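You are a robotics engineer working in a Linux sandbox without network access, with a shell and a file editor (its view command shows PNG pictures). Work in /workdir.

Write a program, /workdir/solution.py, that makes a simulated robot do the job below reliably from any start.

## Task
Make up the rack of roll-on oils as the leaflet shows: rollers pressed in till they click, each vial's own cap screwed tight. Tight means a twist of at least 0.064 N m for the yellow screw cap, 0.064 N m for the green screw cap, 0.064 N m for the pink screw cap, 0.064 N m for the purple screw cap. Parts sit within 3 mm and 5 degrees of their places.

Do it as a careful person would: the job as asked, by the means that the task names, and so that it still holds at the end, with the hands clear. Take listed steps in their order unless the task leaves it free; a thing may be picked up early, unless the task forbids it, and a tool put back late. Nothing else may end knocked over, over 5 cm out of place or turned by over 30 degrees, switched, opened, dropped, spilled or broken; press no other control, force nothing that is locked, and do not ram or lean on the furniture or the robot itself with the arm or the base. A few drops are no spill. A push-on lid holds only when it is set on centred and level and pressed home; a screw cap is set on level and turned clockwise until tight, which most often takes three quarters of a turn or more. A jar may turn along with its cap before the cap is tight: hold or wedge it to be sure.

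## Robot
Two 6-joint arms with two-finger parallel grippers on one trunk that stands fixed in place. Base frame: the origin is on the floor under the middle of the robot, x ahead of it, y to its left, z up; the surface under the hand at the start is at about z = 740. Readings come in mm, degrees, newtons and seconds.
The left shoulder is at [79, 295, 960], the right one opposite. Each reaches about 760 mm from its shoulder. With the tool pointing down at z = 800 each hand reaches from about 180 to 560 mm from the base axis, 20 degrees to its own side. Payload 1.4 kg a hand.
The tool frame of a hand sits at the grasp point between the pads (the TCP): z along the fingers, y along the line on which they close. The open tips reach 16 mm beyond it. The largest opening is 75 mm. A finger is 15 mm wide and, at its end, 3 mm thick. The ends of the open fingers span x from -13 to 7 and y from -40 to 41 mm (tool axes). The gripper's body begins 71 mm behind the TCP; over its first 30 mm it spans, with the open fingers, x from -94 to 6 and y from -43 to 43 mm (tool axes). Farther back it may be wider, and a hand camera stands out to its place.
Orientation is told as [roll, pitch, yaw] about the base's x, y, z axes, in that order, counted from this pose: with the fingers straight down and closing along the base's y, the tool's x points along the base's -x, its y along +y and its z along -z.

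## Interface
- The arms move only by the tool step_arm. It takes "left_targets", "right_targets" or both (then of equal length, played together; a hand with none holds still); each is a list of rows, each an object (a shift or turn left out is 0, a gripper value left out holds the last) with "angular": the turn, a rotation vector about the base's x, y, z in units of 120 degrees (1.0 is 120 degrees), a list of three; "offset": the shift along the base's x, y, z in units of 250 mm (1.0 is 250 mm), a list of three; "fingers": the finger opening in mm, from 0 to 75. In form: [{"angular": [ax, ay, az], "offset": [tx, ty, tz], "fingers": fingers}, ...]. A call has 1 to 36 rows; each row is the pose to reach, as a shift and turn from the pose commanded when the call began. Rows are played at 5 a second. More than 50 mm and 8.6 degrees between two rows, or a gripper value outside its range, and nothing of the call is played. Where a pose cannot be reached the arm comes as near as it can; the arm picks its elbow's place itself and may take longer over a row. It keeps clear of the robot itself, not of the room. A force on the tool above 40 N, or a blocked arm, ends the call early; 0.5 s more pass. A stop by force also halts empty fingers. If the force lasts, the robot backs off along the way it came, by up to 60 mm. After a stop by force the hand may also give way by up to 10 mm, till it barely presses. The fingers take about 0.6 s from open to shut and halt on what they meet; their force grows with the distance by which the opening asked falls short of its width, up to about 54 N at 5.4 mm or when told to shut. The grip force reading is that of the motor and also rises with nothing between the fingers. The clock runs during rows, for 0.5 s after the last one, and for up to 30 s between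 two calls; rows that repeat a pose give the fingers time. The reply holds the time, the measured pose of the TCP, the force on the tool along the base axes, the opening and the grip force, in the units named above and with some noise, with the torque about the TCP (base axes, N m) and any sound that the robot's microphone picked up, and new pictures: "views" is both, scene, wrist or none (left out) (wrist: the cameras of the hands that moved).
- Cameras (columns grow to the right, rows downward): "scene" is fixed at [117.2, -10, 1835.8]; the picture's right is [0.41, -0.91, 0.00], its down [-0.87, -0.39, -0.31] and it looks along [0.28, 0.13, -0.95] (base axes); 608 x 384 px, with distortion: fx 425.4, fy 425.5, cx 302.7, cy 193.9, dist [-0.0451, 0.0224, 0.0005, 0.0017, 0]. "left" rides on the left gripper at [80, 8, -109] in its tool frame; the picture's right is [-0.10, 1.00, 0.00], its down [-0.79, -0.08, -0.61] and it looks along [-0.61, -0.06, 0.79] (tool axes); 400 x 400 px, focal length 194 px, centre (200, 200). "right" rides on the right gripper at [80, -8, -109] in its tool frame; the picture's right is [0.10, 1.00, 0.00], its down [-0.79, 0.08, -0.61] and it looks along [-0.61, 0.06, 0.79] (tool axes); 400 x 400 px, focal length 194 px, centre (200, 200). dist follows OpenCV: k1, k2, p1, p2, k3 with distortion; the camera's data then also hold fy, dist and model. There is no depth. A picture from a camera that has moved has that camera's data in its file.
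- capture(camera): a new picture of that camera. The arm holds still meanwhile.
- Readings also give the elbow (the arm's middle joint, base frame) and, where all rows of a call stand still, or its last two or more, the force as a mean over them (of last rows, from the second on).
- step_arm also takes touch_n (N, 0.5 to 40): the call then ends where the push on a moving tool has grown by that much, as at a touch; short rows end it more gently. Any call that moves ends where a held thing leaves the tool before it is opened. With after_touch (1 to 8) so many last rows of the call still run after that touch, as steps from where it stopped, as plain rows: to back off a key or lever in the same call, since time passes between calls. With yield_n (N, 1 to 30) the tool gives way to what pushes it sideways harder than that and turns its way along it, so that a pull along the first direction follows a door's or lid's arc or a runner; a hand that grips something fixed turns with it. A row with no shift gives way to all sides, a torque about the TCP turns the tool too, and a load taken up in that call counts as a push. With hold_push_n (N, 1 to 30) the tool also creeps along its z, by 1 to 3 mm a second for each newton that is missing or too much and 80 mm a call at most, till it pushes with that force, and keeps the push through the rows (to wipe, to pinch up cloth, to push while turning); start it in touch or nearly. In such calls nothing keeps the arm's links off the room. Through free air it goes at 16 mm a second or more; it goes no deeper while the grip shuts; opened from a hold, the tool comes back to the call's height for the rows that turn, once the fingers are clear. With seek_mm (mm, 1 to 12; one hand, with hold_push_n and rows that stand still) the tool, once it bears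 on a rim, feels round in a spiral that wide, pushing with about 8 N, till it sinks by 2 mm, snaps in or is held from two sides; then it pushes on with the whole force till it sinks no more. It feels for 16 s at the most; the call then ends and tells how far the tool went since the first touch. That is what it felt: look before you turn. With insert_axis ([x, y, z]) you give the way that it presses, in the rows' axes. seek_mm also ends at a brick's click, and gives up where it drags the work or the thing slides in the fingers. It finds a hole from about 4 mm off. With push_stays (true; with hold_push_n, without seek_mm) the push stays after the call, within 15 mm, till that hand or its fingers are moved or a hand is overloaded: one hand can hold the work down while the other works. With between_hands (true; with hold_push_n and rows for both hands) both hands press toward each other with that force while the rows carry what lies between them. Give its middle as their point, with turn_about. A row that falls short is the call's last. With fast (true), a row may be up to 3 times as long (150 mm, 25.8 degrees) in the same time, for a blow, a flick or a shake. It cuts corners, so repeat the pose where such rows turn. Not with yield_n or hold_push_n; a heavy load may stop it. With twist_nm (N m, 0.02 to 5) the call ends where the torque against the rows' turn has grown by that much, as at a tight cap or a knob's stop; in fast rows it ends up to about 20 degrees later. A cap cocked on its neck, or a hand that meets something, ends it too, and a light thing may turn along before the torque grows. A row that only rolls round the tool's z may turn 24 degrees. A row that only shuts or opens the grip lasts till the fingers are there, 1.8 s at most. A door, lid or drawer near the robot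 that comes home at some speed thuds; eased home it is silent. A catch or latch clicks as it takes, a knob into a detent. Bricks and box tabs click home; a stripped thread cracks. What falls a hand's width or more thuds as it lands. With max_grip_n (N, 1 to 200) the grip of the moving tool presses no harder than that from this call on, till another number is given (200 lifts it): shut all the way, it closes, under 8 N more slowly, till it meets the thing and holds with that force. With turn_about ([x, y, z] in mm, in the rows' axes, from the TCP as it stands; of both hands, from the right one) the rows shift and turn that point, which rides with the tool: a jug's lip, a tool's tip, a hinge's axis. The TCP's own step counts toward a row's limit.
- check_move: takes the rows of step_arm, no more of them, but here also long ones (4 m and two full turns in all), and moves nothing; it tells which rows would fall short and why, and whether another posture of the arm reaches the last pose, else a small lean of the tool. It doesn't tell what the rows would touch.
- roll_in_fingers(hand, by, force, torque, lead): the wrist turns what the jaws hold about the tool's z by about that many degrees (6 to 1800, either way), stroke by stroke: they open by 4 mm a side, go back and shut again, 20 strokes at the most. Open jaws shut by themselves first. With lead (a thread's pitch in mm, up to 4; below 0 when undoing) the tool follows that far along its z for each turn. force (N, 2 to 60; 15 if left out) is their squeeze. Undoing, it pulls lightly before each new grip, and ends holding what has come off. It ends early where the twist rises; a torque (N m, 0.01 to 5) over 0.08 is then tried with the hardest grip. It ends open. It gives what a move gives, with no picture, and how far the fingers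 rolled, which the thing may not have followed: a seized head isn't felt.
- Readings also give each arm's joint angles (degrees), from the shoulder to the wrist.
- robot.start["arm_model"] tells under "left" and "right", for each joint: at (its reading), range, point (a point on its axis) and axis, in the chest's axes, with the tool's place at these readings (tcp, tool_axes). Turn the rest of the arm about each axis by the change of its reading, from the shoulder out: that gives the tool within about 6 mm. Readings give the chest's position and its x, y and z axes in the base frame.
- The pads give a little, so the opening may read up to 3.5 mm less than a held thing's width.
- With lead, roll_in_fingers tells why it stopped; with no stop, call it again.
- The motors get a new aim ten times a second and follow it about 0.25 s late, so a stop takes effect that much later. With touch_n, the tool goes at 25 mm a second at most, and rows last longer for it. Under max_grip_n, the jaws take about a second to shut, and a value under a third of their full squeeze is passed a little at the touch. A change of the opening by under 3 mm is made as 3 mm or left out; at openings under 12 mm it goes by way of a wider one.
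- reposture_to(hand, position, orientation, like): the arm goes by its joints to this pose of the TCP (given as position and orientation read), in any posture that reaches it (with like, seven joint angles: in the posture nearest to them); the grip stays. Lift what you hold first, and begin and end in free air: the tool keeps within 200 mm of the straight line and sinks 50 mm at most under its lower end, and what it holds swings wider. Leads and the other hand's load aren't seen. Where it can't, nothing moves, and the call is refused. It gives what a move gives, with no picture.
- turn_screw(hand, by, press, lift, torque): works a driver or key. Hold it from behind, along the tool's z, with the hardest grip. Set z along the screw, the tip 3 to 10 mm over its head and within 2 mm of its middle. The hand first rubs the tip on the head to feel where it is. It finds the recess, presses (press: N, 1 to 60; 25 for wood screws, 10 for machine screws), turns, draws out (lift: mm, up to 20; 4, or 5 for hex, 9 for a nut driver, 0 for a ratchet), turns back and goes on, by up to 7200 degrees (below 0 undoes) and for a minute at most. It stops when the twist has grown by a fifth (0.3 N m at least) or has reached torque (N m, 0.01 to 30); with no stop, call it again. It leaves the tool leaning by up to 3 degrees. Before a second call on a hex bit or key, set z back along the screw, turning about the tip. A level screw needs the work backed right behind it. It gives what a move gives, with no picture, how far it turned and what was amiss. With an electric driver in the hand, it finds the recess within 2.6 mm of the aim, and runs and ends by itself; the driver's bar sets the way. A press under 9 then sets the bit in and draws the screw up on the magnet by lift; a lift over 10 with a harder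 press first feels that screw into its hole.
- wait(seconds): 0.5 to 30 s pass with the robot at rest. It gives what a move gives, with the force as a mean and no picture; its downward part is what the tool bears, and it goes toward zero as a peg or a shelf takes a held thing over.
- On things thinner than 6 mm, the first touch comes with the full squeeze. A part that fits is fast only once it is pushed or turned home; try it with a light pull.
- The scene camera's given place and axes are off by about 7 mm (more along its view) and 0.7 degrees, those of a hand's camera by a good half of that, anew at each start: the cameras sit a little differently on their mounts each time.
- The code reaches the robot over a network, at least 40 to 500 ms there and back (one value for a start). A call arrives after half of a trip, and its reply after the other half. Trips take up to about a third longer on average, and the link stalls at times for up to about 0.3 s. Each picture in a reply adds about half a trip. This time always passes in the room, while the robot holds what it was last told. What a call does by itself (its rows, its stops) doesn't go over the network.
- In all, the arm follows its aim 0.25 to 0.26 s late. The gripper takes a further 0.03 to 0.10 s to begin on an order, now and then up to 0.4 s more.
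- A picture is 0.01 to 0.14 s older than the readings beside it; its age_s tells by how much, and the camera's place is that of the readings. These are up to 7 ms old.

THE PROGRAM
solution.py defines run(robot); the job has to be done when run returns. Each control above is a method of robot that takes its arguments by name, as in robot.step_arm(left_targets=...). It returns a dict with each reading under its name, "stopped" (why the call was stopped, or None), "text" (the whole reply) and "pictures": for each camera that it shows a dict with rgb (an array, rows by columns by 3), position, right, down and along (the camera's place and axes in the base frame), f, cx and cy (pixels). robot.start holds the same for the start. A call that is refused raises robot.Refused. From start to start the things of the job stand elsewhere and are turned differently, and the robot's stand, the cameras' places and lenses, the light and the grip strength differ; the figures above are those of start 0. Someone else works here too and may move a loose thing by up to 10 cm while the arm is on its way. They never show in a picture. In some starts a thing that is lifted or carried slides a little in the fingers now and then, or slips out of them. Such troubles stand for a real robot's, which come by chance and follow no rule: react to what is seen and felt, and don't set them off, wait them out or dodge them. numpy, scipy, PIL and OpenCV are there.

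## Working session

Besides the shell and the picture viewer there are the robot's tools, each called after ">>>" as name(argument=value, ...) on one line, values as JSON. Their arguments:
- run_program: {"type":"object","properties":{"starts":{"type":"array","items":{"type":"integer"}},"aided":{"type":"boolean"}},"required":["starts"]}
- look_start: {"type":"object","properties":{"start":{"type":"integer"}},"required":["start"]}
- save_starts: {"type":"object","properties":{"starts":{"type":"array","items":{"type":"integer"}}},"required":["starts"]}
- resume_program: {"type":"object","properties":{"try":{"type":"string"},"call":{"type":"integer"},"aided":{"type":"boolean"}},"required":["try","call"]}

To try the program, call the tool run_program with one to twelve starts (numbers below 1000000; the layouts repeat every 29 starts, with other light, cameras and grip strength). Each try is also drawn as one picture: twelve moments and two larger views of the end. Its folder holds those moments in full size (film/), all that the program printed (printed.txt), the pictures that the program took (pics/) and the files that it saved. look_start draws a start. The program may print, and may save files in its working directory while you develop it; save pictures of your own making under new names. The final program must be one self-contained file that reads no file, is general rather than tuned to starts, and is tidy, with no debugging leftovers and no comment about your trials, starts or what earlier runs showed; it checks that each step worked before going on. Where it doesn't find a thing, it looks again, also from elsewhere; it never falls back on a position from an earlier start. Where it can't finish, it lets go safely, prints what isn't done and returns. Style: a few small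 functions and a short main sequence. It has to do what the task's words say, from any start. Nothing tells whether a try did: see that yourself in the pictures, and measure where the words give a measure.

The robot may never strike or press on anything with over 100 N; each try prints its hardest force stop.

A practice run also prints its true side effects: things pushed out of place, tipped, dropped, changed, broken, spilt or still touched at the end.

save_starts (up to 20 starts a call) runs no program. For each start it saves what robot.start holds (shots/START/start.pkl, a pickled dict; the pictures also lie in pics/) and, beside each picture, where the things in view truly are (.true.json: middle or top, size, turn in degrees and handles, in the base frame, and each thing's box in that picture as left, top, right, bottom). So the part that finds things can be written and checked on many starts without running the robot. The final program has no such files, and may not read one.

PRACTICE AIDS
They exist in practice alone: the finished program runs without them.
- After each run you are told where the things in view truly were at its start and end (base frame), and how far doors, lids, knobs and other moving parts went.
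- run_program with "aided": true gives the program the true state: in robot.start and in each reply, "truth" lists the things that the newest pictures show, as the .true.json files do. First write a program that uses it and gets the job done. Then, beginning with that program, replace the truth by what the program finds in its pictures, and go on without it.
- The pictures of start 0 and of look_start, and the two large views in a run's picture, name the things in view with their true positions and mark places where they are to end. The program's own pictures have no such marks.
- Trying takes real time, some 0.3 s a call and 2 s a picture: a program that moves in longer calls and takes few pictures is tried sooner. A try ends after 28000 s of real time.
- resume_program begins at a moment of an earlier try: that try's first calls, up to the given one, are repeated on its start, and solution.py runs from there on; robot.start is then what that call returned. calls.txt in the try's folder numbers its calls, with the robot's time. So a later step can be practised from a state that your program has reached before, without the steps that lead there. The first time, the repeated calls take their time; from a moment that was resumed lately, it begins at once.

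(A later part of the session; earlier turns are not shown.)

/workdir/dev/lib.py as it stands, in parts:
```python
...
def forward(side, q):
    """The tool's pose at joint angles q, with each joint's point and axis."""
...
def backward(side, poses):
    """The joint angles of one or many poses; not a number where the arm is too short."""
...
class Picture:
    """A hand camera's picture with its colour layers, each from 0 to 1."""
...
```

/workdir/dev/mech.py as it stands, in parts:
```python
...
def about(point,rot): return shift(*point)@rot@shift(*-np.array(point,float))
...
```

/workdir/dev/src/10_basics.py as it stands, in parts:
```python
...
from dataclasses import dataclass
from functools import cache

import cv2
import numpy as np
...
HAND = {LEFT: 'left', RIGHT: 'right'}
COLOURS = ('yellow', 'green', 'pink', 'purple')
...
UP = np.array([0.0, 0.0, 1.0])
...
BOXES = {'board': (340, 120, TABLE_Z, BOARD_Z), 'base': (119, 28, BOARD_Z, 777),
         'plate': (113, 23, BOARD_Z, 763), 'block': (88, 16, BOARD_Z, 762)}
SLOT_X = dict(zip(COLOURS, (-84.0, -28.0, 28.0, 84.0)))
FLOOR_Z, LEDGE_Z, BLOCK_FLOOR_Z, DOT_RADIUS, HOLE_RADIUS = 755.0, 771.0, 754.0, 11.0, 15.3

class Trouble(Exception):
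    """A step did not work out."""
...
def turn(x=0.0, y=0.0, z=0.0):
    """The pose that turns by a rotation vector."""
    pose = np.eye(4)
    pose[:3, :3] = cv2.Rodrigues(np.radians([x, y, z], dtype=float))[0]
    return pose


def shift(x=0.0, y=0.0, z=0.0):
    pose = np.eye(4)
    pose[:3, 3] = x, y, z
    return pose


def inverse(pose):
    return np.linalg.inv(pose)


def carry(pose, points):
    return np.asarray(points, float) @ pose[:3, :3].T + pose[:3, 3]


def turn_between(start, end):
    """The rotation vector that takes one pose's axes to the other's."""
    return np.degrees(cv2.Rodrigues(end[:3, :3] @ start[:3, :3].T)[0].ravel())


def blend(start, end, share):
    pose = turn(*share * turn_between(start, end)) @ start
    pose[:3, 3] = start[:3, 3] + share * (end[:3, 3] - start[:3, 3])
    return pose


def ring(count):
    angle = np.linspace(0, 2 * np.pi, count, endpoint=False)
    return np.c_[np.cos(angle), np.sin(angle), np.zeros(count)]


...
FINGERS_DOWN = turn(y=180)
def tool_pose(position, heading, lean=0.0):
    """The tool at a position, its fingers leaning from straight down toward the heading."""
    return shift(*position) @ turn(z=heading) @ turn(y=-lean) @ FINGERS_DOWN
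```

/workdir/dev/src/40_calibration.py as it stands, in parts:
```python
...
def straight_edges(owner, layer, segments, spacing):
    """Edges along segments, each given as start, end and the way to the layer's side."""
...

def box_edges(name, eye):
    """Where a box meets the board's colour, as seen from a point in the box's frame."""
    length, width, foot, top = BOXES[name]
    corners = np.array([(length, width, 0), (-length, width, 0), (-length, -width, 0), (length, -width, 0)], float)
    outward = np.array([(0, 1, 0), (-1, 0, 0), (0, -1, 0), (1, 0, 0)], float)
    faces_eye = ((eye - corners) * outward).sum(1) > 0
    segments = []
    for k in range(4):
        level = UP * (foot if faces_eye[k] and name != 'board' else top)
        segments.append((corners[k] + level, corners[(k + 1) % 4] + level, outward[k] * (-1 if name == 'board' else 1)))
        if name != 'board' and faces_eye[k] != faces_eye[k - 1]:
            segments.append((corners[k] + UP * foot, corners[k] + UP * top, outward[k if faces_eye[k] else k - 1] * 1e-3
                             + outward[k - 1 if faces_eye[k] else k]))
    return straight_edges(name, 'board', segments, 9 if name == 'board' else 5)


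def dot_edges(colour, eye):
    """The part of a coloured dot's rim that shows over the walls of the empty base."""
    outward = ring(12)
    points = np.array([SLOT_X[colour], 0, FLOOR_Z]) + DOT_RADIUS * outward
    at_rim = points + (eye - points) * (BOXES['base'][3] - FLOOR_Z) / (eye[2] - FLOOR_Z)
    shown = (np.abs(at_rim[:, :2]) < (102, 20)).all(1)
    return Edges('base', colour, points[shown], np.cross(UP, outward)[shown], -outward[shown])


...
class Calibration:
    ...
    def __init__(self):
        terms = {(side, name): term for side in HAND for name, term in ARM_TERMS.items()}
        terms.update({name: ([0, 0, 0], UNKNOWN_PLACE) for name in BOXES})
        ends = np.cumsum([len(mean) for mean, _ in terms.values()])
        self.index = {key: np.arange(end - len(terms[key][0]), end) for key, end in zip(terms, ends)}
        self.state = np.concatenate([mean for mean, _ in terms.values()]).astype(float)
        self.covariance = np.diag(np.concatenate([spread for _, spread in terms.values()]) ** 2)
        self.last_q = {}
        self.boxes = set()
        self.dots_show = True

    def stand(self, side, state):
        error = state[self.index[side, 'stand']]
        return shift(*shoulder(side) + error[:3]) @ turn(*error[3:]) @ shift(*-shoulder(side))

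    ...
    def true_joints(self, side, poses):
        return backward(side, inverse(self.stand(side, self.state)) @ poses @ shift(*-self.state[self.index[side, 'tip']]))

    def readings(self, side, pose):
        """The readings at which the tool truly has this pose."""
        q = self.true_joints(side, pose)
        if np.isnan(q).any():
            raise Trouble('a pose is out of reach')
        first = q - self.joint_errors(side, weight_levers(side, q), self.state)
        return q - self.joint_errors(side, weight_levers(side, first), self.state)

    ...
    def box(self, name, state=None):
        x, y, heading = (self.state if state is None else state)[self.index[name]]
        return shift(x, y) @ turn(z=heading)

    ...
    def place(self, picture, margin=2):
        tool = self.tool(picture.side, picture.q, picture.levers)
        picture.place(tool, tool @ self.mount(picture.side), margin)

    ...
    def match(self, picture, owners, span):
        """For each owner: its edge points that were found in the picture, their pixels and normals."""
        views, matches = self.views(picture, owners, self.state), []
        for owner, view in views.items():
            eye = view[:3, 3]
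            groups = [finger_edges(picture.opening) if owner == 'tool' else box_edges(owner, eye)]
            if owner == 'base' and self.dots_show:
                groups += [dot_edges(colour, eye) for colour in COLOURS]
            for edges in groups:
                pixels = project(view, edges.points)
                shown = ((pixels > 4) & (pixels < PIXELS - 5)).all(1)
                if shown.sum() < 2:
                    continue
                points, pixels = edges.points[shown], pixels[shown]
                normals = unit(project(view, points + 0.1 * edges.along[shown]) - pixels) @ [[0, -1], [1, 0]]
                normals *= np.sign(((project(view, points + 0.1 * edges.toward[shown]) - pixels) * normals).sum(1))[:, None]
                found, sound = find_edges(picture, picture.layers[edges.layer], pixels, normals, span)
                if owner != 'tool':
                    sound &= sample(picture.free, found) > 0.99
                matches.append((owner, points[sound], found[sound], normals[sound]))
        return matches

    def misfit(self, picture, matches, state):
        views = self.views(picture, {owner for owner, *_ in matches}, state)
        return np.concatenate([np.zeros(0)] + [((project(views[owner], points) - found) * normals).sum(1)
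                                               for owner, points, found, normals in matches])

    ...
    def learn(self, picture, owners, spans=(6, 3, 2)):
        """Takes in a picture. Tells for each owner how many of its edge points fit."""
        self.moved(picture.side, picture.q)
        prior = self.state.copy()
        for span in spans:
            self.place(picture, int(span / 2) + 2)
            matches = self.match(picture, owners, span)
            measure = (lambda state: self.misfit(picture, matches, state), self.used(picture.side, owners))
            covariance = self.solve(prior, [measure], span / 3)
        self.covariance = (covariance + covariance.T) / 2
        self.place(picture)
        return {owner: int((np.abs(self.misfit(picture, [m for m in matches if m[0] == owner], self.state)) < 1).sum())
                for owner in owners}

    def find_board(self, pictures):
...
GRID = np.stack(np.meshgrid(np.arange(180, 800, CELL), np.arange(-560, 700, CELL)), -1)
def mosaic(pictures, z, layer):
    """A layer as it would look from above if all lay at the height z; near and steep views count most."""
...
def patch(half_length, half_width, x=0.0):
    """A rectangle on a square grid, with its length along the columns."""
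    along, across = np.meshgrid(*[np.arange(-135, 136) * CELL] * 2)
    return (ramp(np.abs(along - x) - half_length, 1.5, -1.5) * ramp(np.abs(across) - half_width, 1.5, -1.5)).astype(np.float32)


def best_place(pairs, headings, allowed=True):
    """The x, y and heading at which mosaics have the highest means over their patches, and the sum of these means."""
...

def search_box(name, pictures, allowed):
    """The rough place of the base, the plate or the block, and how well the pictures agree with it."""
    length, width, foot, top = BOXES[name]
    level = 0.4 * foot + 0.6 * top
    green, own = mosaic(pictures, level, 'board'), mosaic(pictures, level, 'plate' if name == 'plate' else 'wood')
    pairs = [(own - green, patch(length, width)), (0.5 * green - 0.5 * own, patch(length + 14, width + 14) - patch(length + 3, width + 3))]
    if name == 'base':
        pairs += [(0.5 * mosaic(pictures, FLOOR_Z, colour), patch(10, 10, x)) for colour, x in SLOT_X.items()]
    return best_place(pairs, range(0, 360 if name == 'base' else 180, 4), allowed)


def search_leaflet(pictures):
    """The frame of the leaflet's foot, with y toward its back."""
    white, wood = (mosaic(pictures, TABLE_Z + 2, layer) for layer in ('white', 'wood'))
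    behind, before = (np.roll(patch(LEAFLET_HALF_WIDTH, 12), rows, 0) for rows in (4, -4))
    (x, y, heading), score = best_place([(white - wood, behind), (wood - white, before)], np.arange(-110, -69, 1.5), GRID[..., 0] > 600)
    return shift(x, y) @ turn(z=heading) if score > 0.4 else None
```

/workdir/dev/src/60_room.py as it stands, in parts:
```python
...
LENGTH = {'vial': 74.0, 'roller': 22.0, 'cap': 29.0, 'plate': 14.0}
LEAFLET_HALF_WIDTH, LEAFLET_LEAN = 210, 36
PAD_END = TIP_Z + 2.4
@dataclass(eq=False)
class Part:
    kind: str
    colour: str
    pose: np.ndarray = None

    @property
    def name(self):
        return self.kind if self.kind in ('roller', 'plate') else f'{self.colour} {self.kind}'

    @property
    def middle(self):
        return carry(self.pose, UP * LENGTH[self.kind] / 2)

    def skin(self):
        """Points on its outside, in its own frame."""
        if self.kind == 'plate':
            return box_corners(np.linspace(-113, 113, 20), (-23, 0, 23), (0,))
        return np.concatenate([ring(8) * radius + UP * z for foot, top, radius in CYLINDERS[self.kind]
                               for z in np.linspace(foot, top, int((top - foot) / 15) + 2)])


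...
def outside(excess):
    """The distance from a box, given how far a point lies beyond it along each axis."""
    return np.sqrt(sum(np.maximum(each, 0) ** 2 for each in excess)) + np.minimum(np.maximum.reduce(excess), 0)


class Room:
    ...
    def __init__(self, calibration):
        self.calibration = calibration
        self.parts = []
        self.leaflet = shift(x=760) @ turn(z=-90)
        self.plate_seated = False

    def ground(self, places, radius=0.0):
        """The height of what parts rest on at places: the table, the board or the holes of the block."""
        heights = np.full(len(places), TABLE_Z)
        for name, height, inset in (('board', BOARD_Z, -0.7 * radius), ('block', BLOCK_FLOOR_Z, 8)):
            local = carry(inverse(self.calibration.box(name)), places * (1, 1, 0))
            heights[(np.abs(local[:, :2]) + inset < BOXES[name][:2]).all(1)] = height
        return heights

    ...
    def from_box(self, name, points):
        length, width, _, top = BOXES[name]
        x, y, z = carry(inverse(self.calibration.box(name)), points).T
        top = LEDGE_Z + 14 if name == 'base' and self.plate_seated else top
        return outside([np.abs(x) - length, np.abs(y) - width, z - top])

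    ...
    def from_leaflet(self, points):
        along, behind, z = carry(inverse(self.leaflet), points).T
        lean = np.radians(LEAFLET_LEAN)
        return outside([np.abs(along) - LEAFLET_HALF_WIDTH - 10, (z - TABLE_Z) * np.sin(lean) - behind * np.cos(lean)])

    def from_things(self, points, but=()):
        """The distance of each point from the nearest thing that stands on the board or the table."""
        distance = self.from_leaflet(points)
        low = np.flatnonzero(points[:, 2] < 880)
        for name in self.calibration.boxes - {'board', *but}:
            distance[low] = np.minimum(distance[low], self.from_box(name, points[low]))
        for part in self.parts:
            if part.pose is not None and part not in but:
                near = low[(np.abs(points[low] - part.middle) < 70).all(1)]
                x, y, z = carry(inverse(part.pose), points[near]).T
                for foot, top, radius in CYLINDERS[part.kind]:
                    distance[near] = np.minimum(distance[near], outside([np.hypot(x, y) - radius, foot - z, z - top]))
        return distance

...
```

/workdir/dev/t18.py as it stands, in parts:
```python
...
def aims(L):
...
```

```bash
cd /workdir/dev; cat exp5.py | cut -c1-300; cat exp6.py | cut -c1-250 | head -30; grep -rh "stopped\|measured one" ../runs/0*/printed.txt | cut -c1-260 | sort | uniq -c | sort -rn | head -8
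```

```text
@spied
def run(robot):
    b=Bench(robot);c=b.calibration;b.survey();load_truth(b,list({t['name']+str(t['centre']):t for t in robot.start['truth']}.values()))
    checkpoint(robot,'survey',b)
    plate=Part('plate','plate',c.box('plate')@shift(z=BOARD_Z))
    arm,g=plan(b,plate,c.box('base')@shift(z=LEDGE_Z),('base',),ideal=20)
    def refresh(k):
        if k==0:c.loosen('plate',(3,3,1))
        plate.pose=c.box('plate')@shift(z=BOARD_Z)
    tool=tool_for(b,arm,plate,plate.pose,g.hold);b.go(arm,shift(z=130,x=-40)@tool,75);c.loosen('plate',(3,3,1));snap(b,arm,'plate')
    pick(b,arm,plate,g,refresh);c.boxes.discard('plate');true_hold(b,arm);tr(b,'plate')
    tool=tool_for(b,arm,plate,c.box('base')@shift(z=LEDGE_Z),b.hold,('base',));b.go(arm,shift(z=60)@tool);c.loosen('base',(1,1,.3));snap(b,arm,'over')
    checkpoint(robot,'plate_hover',b)
    for err in ((2,2,0),(-2,-2,0),(2,-2,.7),(0,0,0)):
        tool=tool_for(b,arm,plate,c.box('base')@shift(z=LEDGE_Z),b.hold,('base',));arm.ease(shift(z=30)@tool);c.loosen('base',(3,3,1));snap(b,arm,'over');true_hold(b,arm)
        P=tool_for(b,arm,plate,c.box('base')@shift(z=LEDGE_Z),b.hold,('base',))@b.hold;P0=P;P=P@shift(*err[:2])@turn(z=err[2])
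        corner=(113,23,0);tilt=about(corner,turn(x=-8)@turn(y=1.3))
        poses=[P@shift(-3,-3,14)@tilt,P@shift(-3,-3,2)@tilt,P@shift(2.5,2.5,2)@tilt,P@shift(2.5,2.5,-1),P@shift(1.5,1.5,-3)]
        T=[p@inverse(b.hold) for p in poses]
        arm.ease(T[0]);arm.play(shaken(through(arm,T[:3]),fading=1));show(b,' corner',arm,T[2])
        arm.play(shaken(through(arm,T[2:])));show(b,f'err {err}',arm,P0@inverse(b.hold));snap(b,arm,'in',False);tr(b,'plate','base')
        if err!=(0,0,0): arm.ease(shift(z=20)@arm.tool,3)
    release(b,arm);c.loosen('base',(3,3,1));snap(b,arm,'after');tr(b,'plate','base');b.room.plate_seated=True;c.dots_show=False;checkpoint(robot,'plate_done',b)
@spied
def run(robot):
    b=restore(robot,'/workdir/runs/013_start28/cp_plate_done.pkl');c=b.calibration
    vial=find(b,'vial','yellow')[0]
    arm,g=plan(b,vial,slot(b,'yellow',FLOOR_Z),('base',),ideal=20)
    pick(b,arm,vial,g);true_hold(b,arm)
    tool=tool_for(b,arm,vial,slot(b,'yellow',FLOOR_Z),b.hold,('base',));b.go(arm,shift(z=60)@tool);c.loosen('base',(2,2,.5));snap(b,arm,'over');true_hold(b,arm)
    checkpoint(robot,'vial_hover',b)
    for tilt,err in ((0,(0,0)),(0,(1.5,0)),(0,(0,-2.5)),(12,(2,0)),(12,(-2,0)),(12,(0,2)),(12,(0,-2)),(0,(0,0))):
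        tool=tool_for(b,arm,vial,slot(b,'yellow',FLOOR_Z),b.hold,('base',));arm.ease(shift(z=40)@tool);c.loosen('base',(2,2,.5));snap(b,arm,'over');true_hold(b,arm);tr(b,'yellow oil','base')
        P0=tool_for(b,arm,vial,slot(b,'yellow',FLOOR_Z),b.hold,('base',))@b.hold;P=shift(*err)@P0
        f=P[:3,3];t=about(f,turn(y=tilt));m=3*(tilt>0)
        poses=[shift(-m,0,37)@t@P,shift(-m,0,27)@t@P,shift(m/2,0,26)@t@P,shift(m/3,0,20)@P]
        T=[p@inverse(b.hold) for p in poses]
        arm.ease(T[0]);arm.play(shaken(through(arm,T)));show(b,f'tilt {tilt} err {err}',arm,shift(z=20)@P0@inverse(b.hold));snap(b,arm,'in',False);tr(b,'yellow oil','base')
    tool=P0@inverse(b.hold);arm.ease(tool,3);show(b,'floor',arm,tool)
    release(b,arm);c.loosen('base',(3,3,1));snap(b,arm,'after');tr(b,'yellow oil','base');checkpoint(robot,'vial_done',b)
      1 stopped in row 5 (left hand): the arm was blocked; the commanded pose is now the measured one
      1 dict_keys(['stopped', 'text', 'time_s', 'left_position', 'left_orientation', 'left_ft_force', 'left_wrist_torque', 'left_grip_width', 'left_grip_force', 'left_joint angles', 'left_elbow', 'right_position', 'right_orientation', 'right_ft_force', 'right_wrist_to
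      1 dict_keys(['stopped', 'text', 'time_s', 'left_position', 'left_orientation', 'left_ft_force', 'left_mean force', 'left_wrist_torque', 'left_grip_width', 'left_grip_force', 'left_joint angles', 'left_elbow', 'right_position', 'right_orientation', 'right_ft_forc
```

```bash
cd /workdir/dev; python3 - <<'E'
# ---- calibration: seated plate's outline, support by direction
s=open('src/40_calibration.py').read()
a=s.index('def box_edges');b=s.index('def dot_edges')
s=s[:a]+'''def box_edges(name, eye, plate_seated):
    """Where a box meets the board's colour, as seen from a point in the box's frame."""
    length, width, foot, top = BOXES[name]
    corners = np.array([(length, width, 0), (-length, width, 0), (-length, -width, 0), (length, -width, 0)], float)
    outward = np.array([(0, 1, 0), (-1, 0, 0), (0, -1, 0), (1, 0, 0)], float)
    ahead = ((eye - corners) * outward).sum(1)
    faces_eye, segments = ahead > 0, []
    for k in range(4):
        level = UP * (foot if faces_eye[k] and name != 'board' else top)
        if name == 'base' and plate_seated:
            inset = (length, width, 0) @ np.abs(outward[k]) - (*BOXES['plate'][:2], 0) @ np.abs(outward[k])
            if -ahead[k] * (RACK_TOP - top) > inset * (eye[2] - top):
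                level = UP * RACK_TOP - inset * outward[k]
        segments.append((corners[k] + level, corners[(k + 1) % 4] + level, outward[k] * (-1 if name == 'board' else 1)))
        if name != 'board' and faces_eye[k] != faces_eye[k - 1]:
            segments.append((corners[k] + UP * foot, corners[k] + UP * top, outward[k if faces_eye[k] else k - 1] * 1e-3
                             + outward[k - 1 if faces_eye[k] else k]))
    return straight_edges(name, 'board', segments, 9 if name == 'board' else 5)


'''+s[b:]
s=s.replace("self.dots_show = True","self.plate_seated = False").replace("if owner == 'base' and self.dots_show:","if owner == 'base' and not self.plate_seated:")
s=s.replace("box_edges(owner, eye)]","box_edges(owner, eye, self.plate_seated)]")
s=s.replace('''        """Takes in a picture. Tells for each owner how many of its edge points fit."""''','''        """Takes in a picture. Tells for each box how many edge points fit along its sides and at its ends."""''')
s=s.replace('''        return {owner: int((np.abs(self.misfit(picture, [m for m in matches if m[0] == owner], self.state)) < 1).sum())
                for owner in owners}
''','''        support = {name: np.zeros(2) for name in BOXES}
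        for match in matches:
            if match[0] in BOXES:
                at_end = np.abs(match[1][np.abs(self.misfit(picture, [match], self.state)) < 1, 0]) > BOXES[match[0]][0] - 8
                support[match[0]] += (~at_end).sum(), at_end.sum()
        return support
''')
a=s.index('def search_box');b=s.index('def search_leaflet')
s=s[:a]+'''def search_box(calibration, name, pictures):
    """The rough place of the base, the plate or the block, and how well the pictures agree with it."""
    length, width, foot, top = BOXES[name]
    level = 0.4 * foot + 0.6 * top
    green, own = mosaic(pictures, level, 'board'), mosaic(pictures, level, 'plate' if name == 'plate' else 'wood')
    pairs = [(own - green, patch(length, width)), (0.5 * green - 0.5 * own, patch(length + 14, width + 14) - patch(length + 3, width + 3))]
    headings = np.arange(0, 180, 4)
    if name == 'base' and calibration.plate_seated:
        pairs.append((mosaic(pictures, RACK_TOP, 'plate'), patch(*BOXES['plate'][:2])))
        headings = headings - 88 + calibration.state[calibration.index['base'][2]]
    elif name == 'base':
        pairs += [(0.5 * mosaic(pictures, FLOOR_Z, colour), patch(10, 10, x)) for colour, x in SLOT_X.items()]
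        headings = np.arange(0, 360, 4)
    on_board = carry(inverse(calibration.box('board')), np.dstack([GRID, GRID[..., 0]]))
    return best_place(pairs, headings, (np.abs(on_board[..., :2]) < (350, 140)).all(-1))


'''+s[b:]
s=s.replace('''    (x, y, heading), score = best_place([(white - wood, behind), (wood - white, before)], np.arange(-110, -69, 1.5), GRID[..., 0] > 600)
    return shift(x, y) @ turn(z=heading) if score > 0.4 else None''','''    x, y, heading = best_place([(white - wood, behind), (wood - white, before)], np.arange(-110, -69, 1.5), GRID[..., 0] > 600)[0]
    return shift(x, y) @ turn(z=heading)''')
open('src/40_calibration.py','w').write(s)

s=open('src/10_basics.py').read()
s=s.replace("FLOOR_Z, LEDGE_Z, BLOCK_FLOOR_Z, DOT_RADIUS, HOLE_RADIUS = 755.0, 771.0, 754.0, 11.0, 15.3","FLOOR_Z, LEDGE_Z, RACK_TOP, BLOCK_FLOOR_Z, DOT_RADIUS = 755.0, 771.0, 785.0, 754.0, 11.0")
s=s.replace('''def ring(count):''','''def about(point, pose):
    """A turn about a point instead of the origin."""
    return shift(*point) @ pose @ shift(*-np.asarray(point, float))


def ring(count):''')
s=s.replace("from functools import cache\n","from functools import cache\nfrom itertools import permutations\n")
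open('src/10_basics.py','w').write(s)

s=open('src/60_room.py').read()
s=s.replace("        self.plate_seated = False\n","").replace("top = LEDGE_Z + 14 if name == 'base' and self.plate_seated else top","top = RACK_TOP if name == 'base' and self.calibration.plate_seated else top")
s=s.replace('''class Part:
    kind: str
    colour: str
    pose: np.ndarray = None
''','''class Part:
    """A part with its pose, if that is known; once it is in the rack, its seat is its pose in the base's frame."""
    kind: str
    colour: str
    pose: np.ndarray = None
    seat: np.ndarray = None
''')
s=s.replace("        self.parts = []\n","""        self.parts = [Part(kind, 'white' if kind == 'roller' else colour) for kind in ('cap', 'vial', 'roller') for colour in COLOURS]
""")
s=s.replace('''    def ground(self''','''    def loose(self, kind=None):
        return [part for part in self.parts if part.seat is None and kind in (None, part.kind)]

    def follow_base(self):
        for part in self.parts:
            if part.seat is not None:
                part.pose = self.calibration.box('base') @ part.seat

    def ground(self''')
s=s.replace("        distance = self.from_leaflet(points)\n","        distance = np.minimum(self.from_leaflet(points), outside([points[:, 0] - TRUNK_FRONT, np.abs(points[:, 1]) - TRUNK_HALF_WIDTH]))\n")
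s=s.replace("LEAFLET_HALF_WIDTH, LEAFLET_LEAN = 210, 36","LEAFLET_HALF_WIDTH, LEAFLET_LEAN, TRUNK_FRONT, TRUNK_HALF_WIDTH = 210, 36, 140, 180")
open('src/60_room.py','w').write(s)
E
cat > src/50_arm.py <<'E'
# ---------------------------------------------------------------- moving an arm

STIFFNESS = np.radians([80.0, 80, 80, 10, 10, 10])
SHAKE = np.array([0.45, 1.1, -1.1, 0.6, 0.55, 0.6])
PARKED = {side: tool_pose((230, 500 * side, 960), 50 * side) for side in HAND}


def joint_path(side, corners, step=35):
    """Even steps of the joints from the first corner through the others, each short enough for a row."""
    path = []
    for start, end in zip(corners, corners[1:]):
        poses = [forward(side, q)[0] for q in np.linspace(start, end, 5)]
        longest = max(max(np.linalg.norm(b[:3, 3] - a[:3, 3]) / step, np.linalg.norm(turn_between(a, b)) / 7.5)
                      for a, b in zip(poses, poses[1:]))
        path += list(np.linspace(start, end, int(4 * longest) + 2)[1:])
    return path


def between(poses, step, degrees=5.0):
    """Even steps on straight lines from the first pose through the others."""
    steps = []
    for start, end in zip(poses, poses[1:]):
        count = int(max(np.linalg.norm(end[:3, 3] - start[:3, 3]) / step, np.linalg.norm(turn_between(start, end)) / degrees)) + 1
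        steps += [blend(start, end, k / count) for k in range(1, count + 1)]
    return steps


def shaken(path, strength=0.6, fading=8):
    """A path with a slight shaking that keeps the joints from sticking, and that dies away at the path's end."""
    rows = [*path, *[path[-1]] * fading]
    shares = [strength] * len(path) + list(np.linspace(max(strength, 0.8), 0, fading + 1)[1:] if fading < 4 else
                                           np.linspace(max(strength, 0.8), 0, fading))
    return [q + SHAKE * share * (-1) ** k for k, (q, share) in enumerate(zip(rows, shares))]


class Arm:
    """Takes true poses, sends the rows that lead there and keeps the newest readings."""

    def __init__(self, robot, side, calibration):
        self.robot, self.side, self.name, self.calibration = robot, side, HAND[side], calibration
        self.cast, self.heard = None, ''
        self.reposture(PARKED[side])

    def reposture(self, read):
        """Goes to a pose as the motors read it, which also makes sure of where the arm aims."""
        axes = (read @ FINGERS_DOWN)[:3, :3]
        angles = np.degrees([np.arctan2(axes[2, 1], axes[2, 2]), -np.arcsin(axes[2, 0]), np.arctan2(axes[1, 0], axes[0, 0])])
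        self.note(self.robot.reposture_to(hand=self.name, position=read[:3, 3].tolist(), orientation=angles.tolist()))
        self.aim = backward(self.side, read)

    def note(self, reply):
        roll, pitch, yaw = reply[f'{self.name}_orientation']
        read = shift(*reply[f'{self.name}_position']) @ turn(z=yaw) @ turn(y=pitch) @ turn(x=roll) @ FINGERS_DOWN
        self.q = backward(self.side, read)
        if np.isnan(self.q).any():
            self.q = np.delete(reply[f'{self.name}_joint angles'], 2)
        self.opening = reply[f'{self.name}_grip_width']
        self.heard += str(reply.get('heard') or '')
        self.reply = reply

    @property
    def tool(self):
        return self.calibration.tool(self.side, self.q)

    def play(self, path, fingers=None, **options):
        """Plays joint angles as rows."""
        for first in range(0, len(path), 36):
            start, part = forward(self.side, self.aim)[0], path[first:first + 36]
            rows = [{'offset': list((pose[:3, 3] - start[:3, 3]) / 250), 'angular': list(turn_between(start, pose) / 120),
                     **({} if fingers is None else {'fingers': float(fingers)})}
                    for pose in (forward(self.side, q)[0] for q in part)]
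            self.note(self.robot.step_arm(**{f'{self.name}_targets': rows}, **options))
            self.aim = part[-1]
            if self.reply['stopped'] or 'the measured one' in self.reply['text']:
                self.aim = self.q
                raise Trouble(f"the {self.name} arm was stopped: {self.reply['stopped'] or 'out of reach'}")

    def through(self, poses, step, degrees=5.0):
        """The joints' path on straight lines from where the arm aims through poses."""
        start = self.calibration.tool(self.side, self.aim)
        return [self.calibration.readings(self.side, pose) for pose in between([start, *poses], step, degrees)]

    def slide(self, pose, step=12, fingers=None):
        path = self.through([pose], step)
        self.play(path + path[-1:], fingers)

    def ease(self, pose, step=6, fingers=None):
        """Goes straight to a pose and comes to rest right there. Tells how far above it the tool has stayed."""
        self.play(shaken(self.through([pose], step)), fingers)
        return self.tool[2, 3] - pose[2, 3]

    def bearing_down(self, pose, force, point):
        """The aim at which the soft joints keep the tool at a pose while a point of it pushes down with a force."""
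        q = self.calibration.readings(self.side, pose)
        joints = forward(self.side, self.calibration.true_joints(self.side, pose))[1]
        at = carry(inverse(self.calibration.stand(self.side, self.calibration.state)) @ pose, point)
        return q - np.cross(joints[:, 1], at - joints[:, 0])[:, 2] * force / 1000 / STIFFNESS

    def press(self, pose, force, point, rows=4):
        self.play(shaken(list(np.linspace(self.aim, self.bearing_down(pose, force, point), rows + 1)[1:]), 0.5, 4))

    def grip(self, opening, force=200, rows=3):
        self.play([self.aim] * rows, min(opening, 75), max_grip_n=force)

    def picture(self):
        reply = self.robot.capture(camera=self.name)
        picture = Picture(self.side, reply['pictures'][self.name]['rgb'], self.q, self.opening, self.cast)
        self.cast = picture.cast
        self.calibration.place(picture)
        return picture


E
python3 - <<'E'
s=open('/workdir/dev/src/50_arm.py').read()
s=s.replace('''list(np.linspace(max(strength, 0.8), 0, fading + 1)[1:] if fading < 4 else
                                           np.linspace(max(strength, 0.8), 0, fading))''','''list(np.linspace(0, 0.8, fading)[::-1])''')
open('/workdir/dev/src/50_arm.py','w').write(s)
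E
tail -c 200 src/65_parts.py; printf '\n\n' >> src/65_parts.py
```

```text
spot, axis=-1) < 25] = 0
        best = max(best, fit_at_rest(room, part, spot, pictures)[0], key=lambda fit: fit[0])
        if best[0] > FAIR[part.kind] + 0.35:
            break
    return best[1]
```

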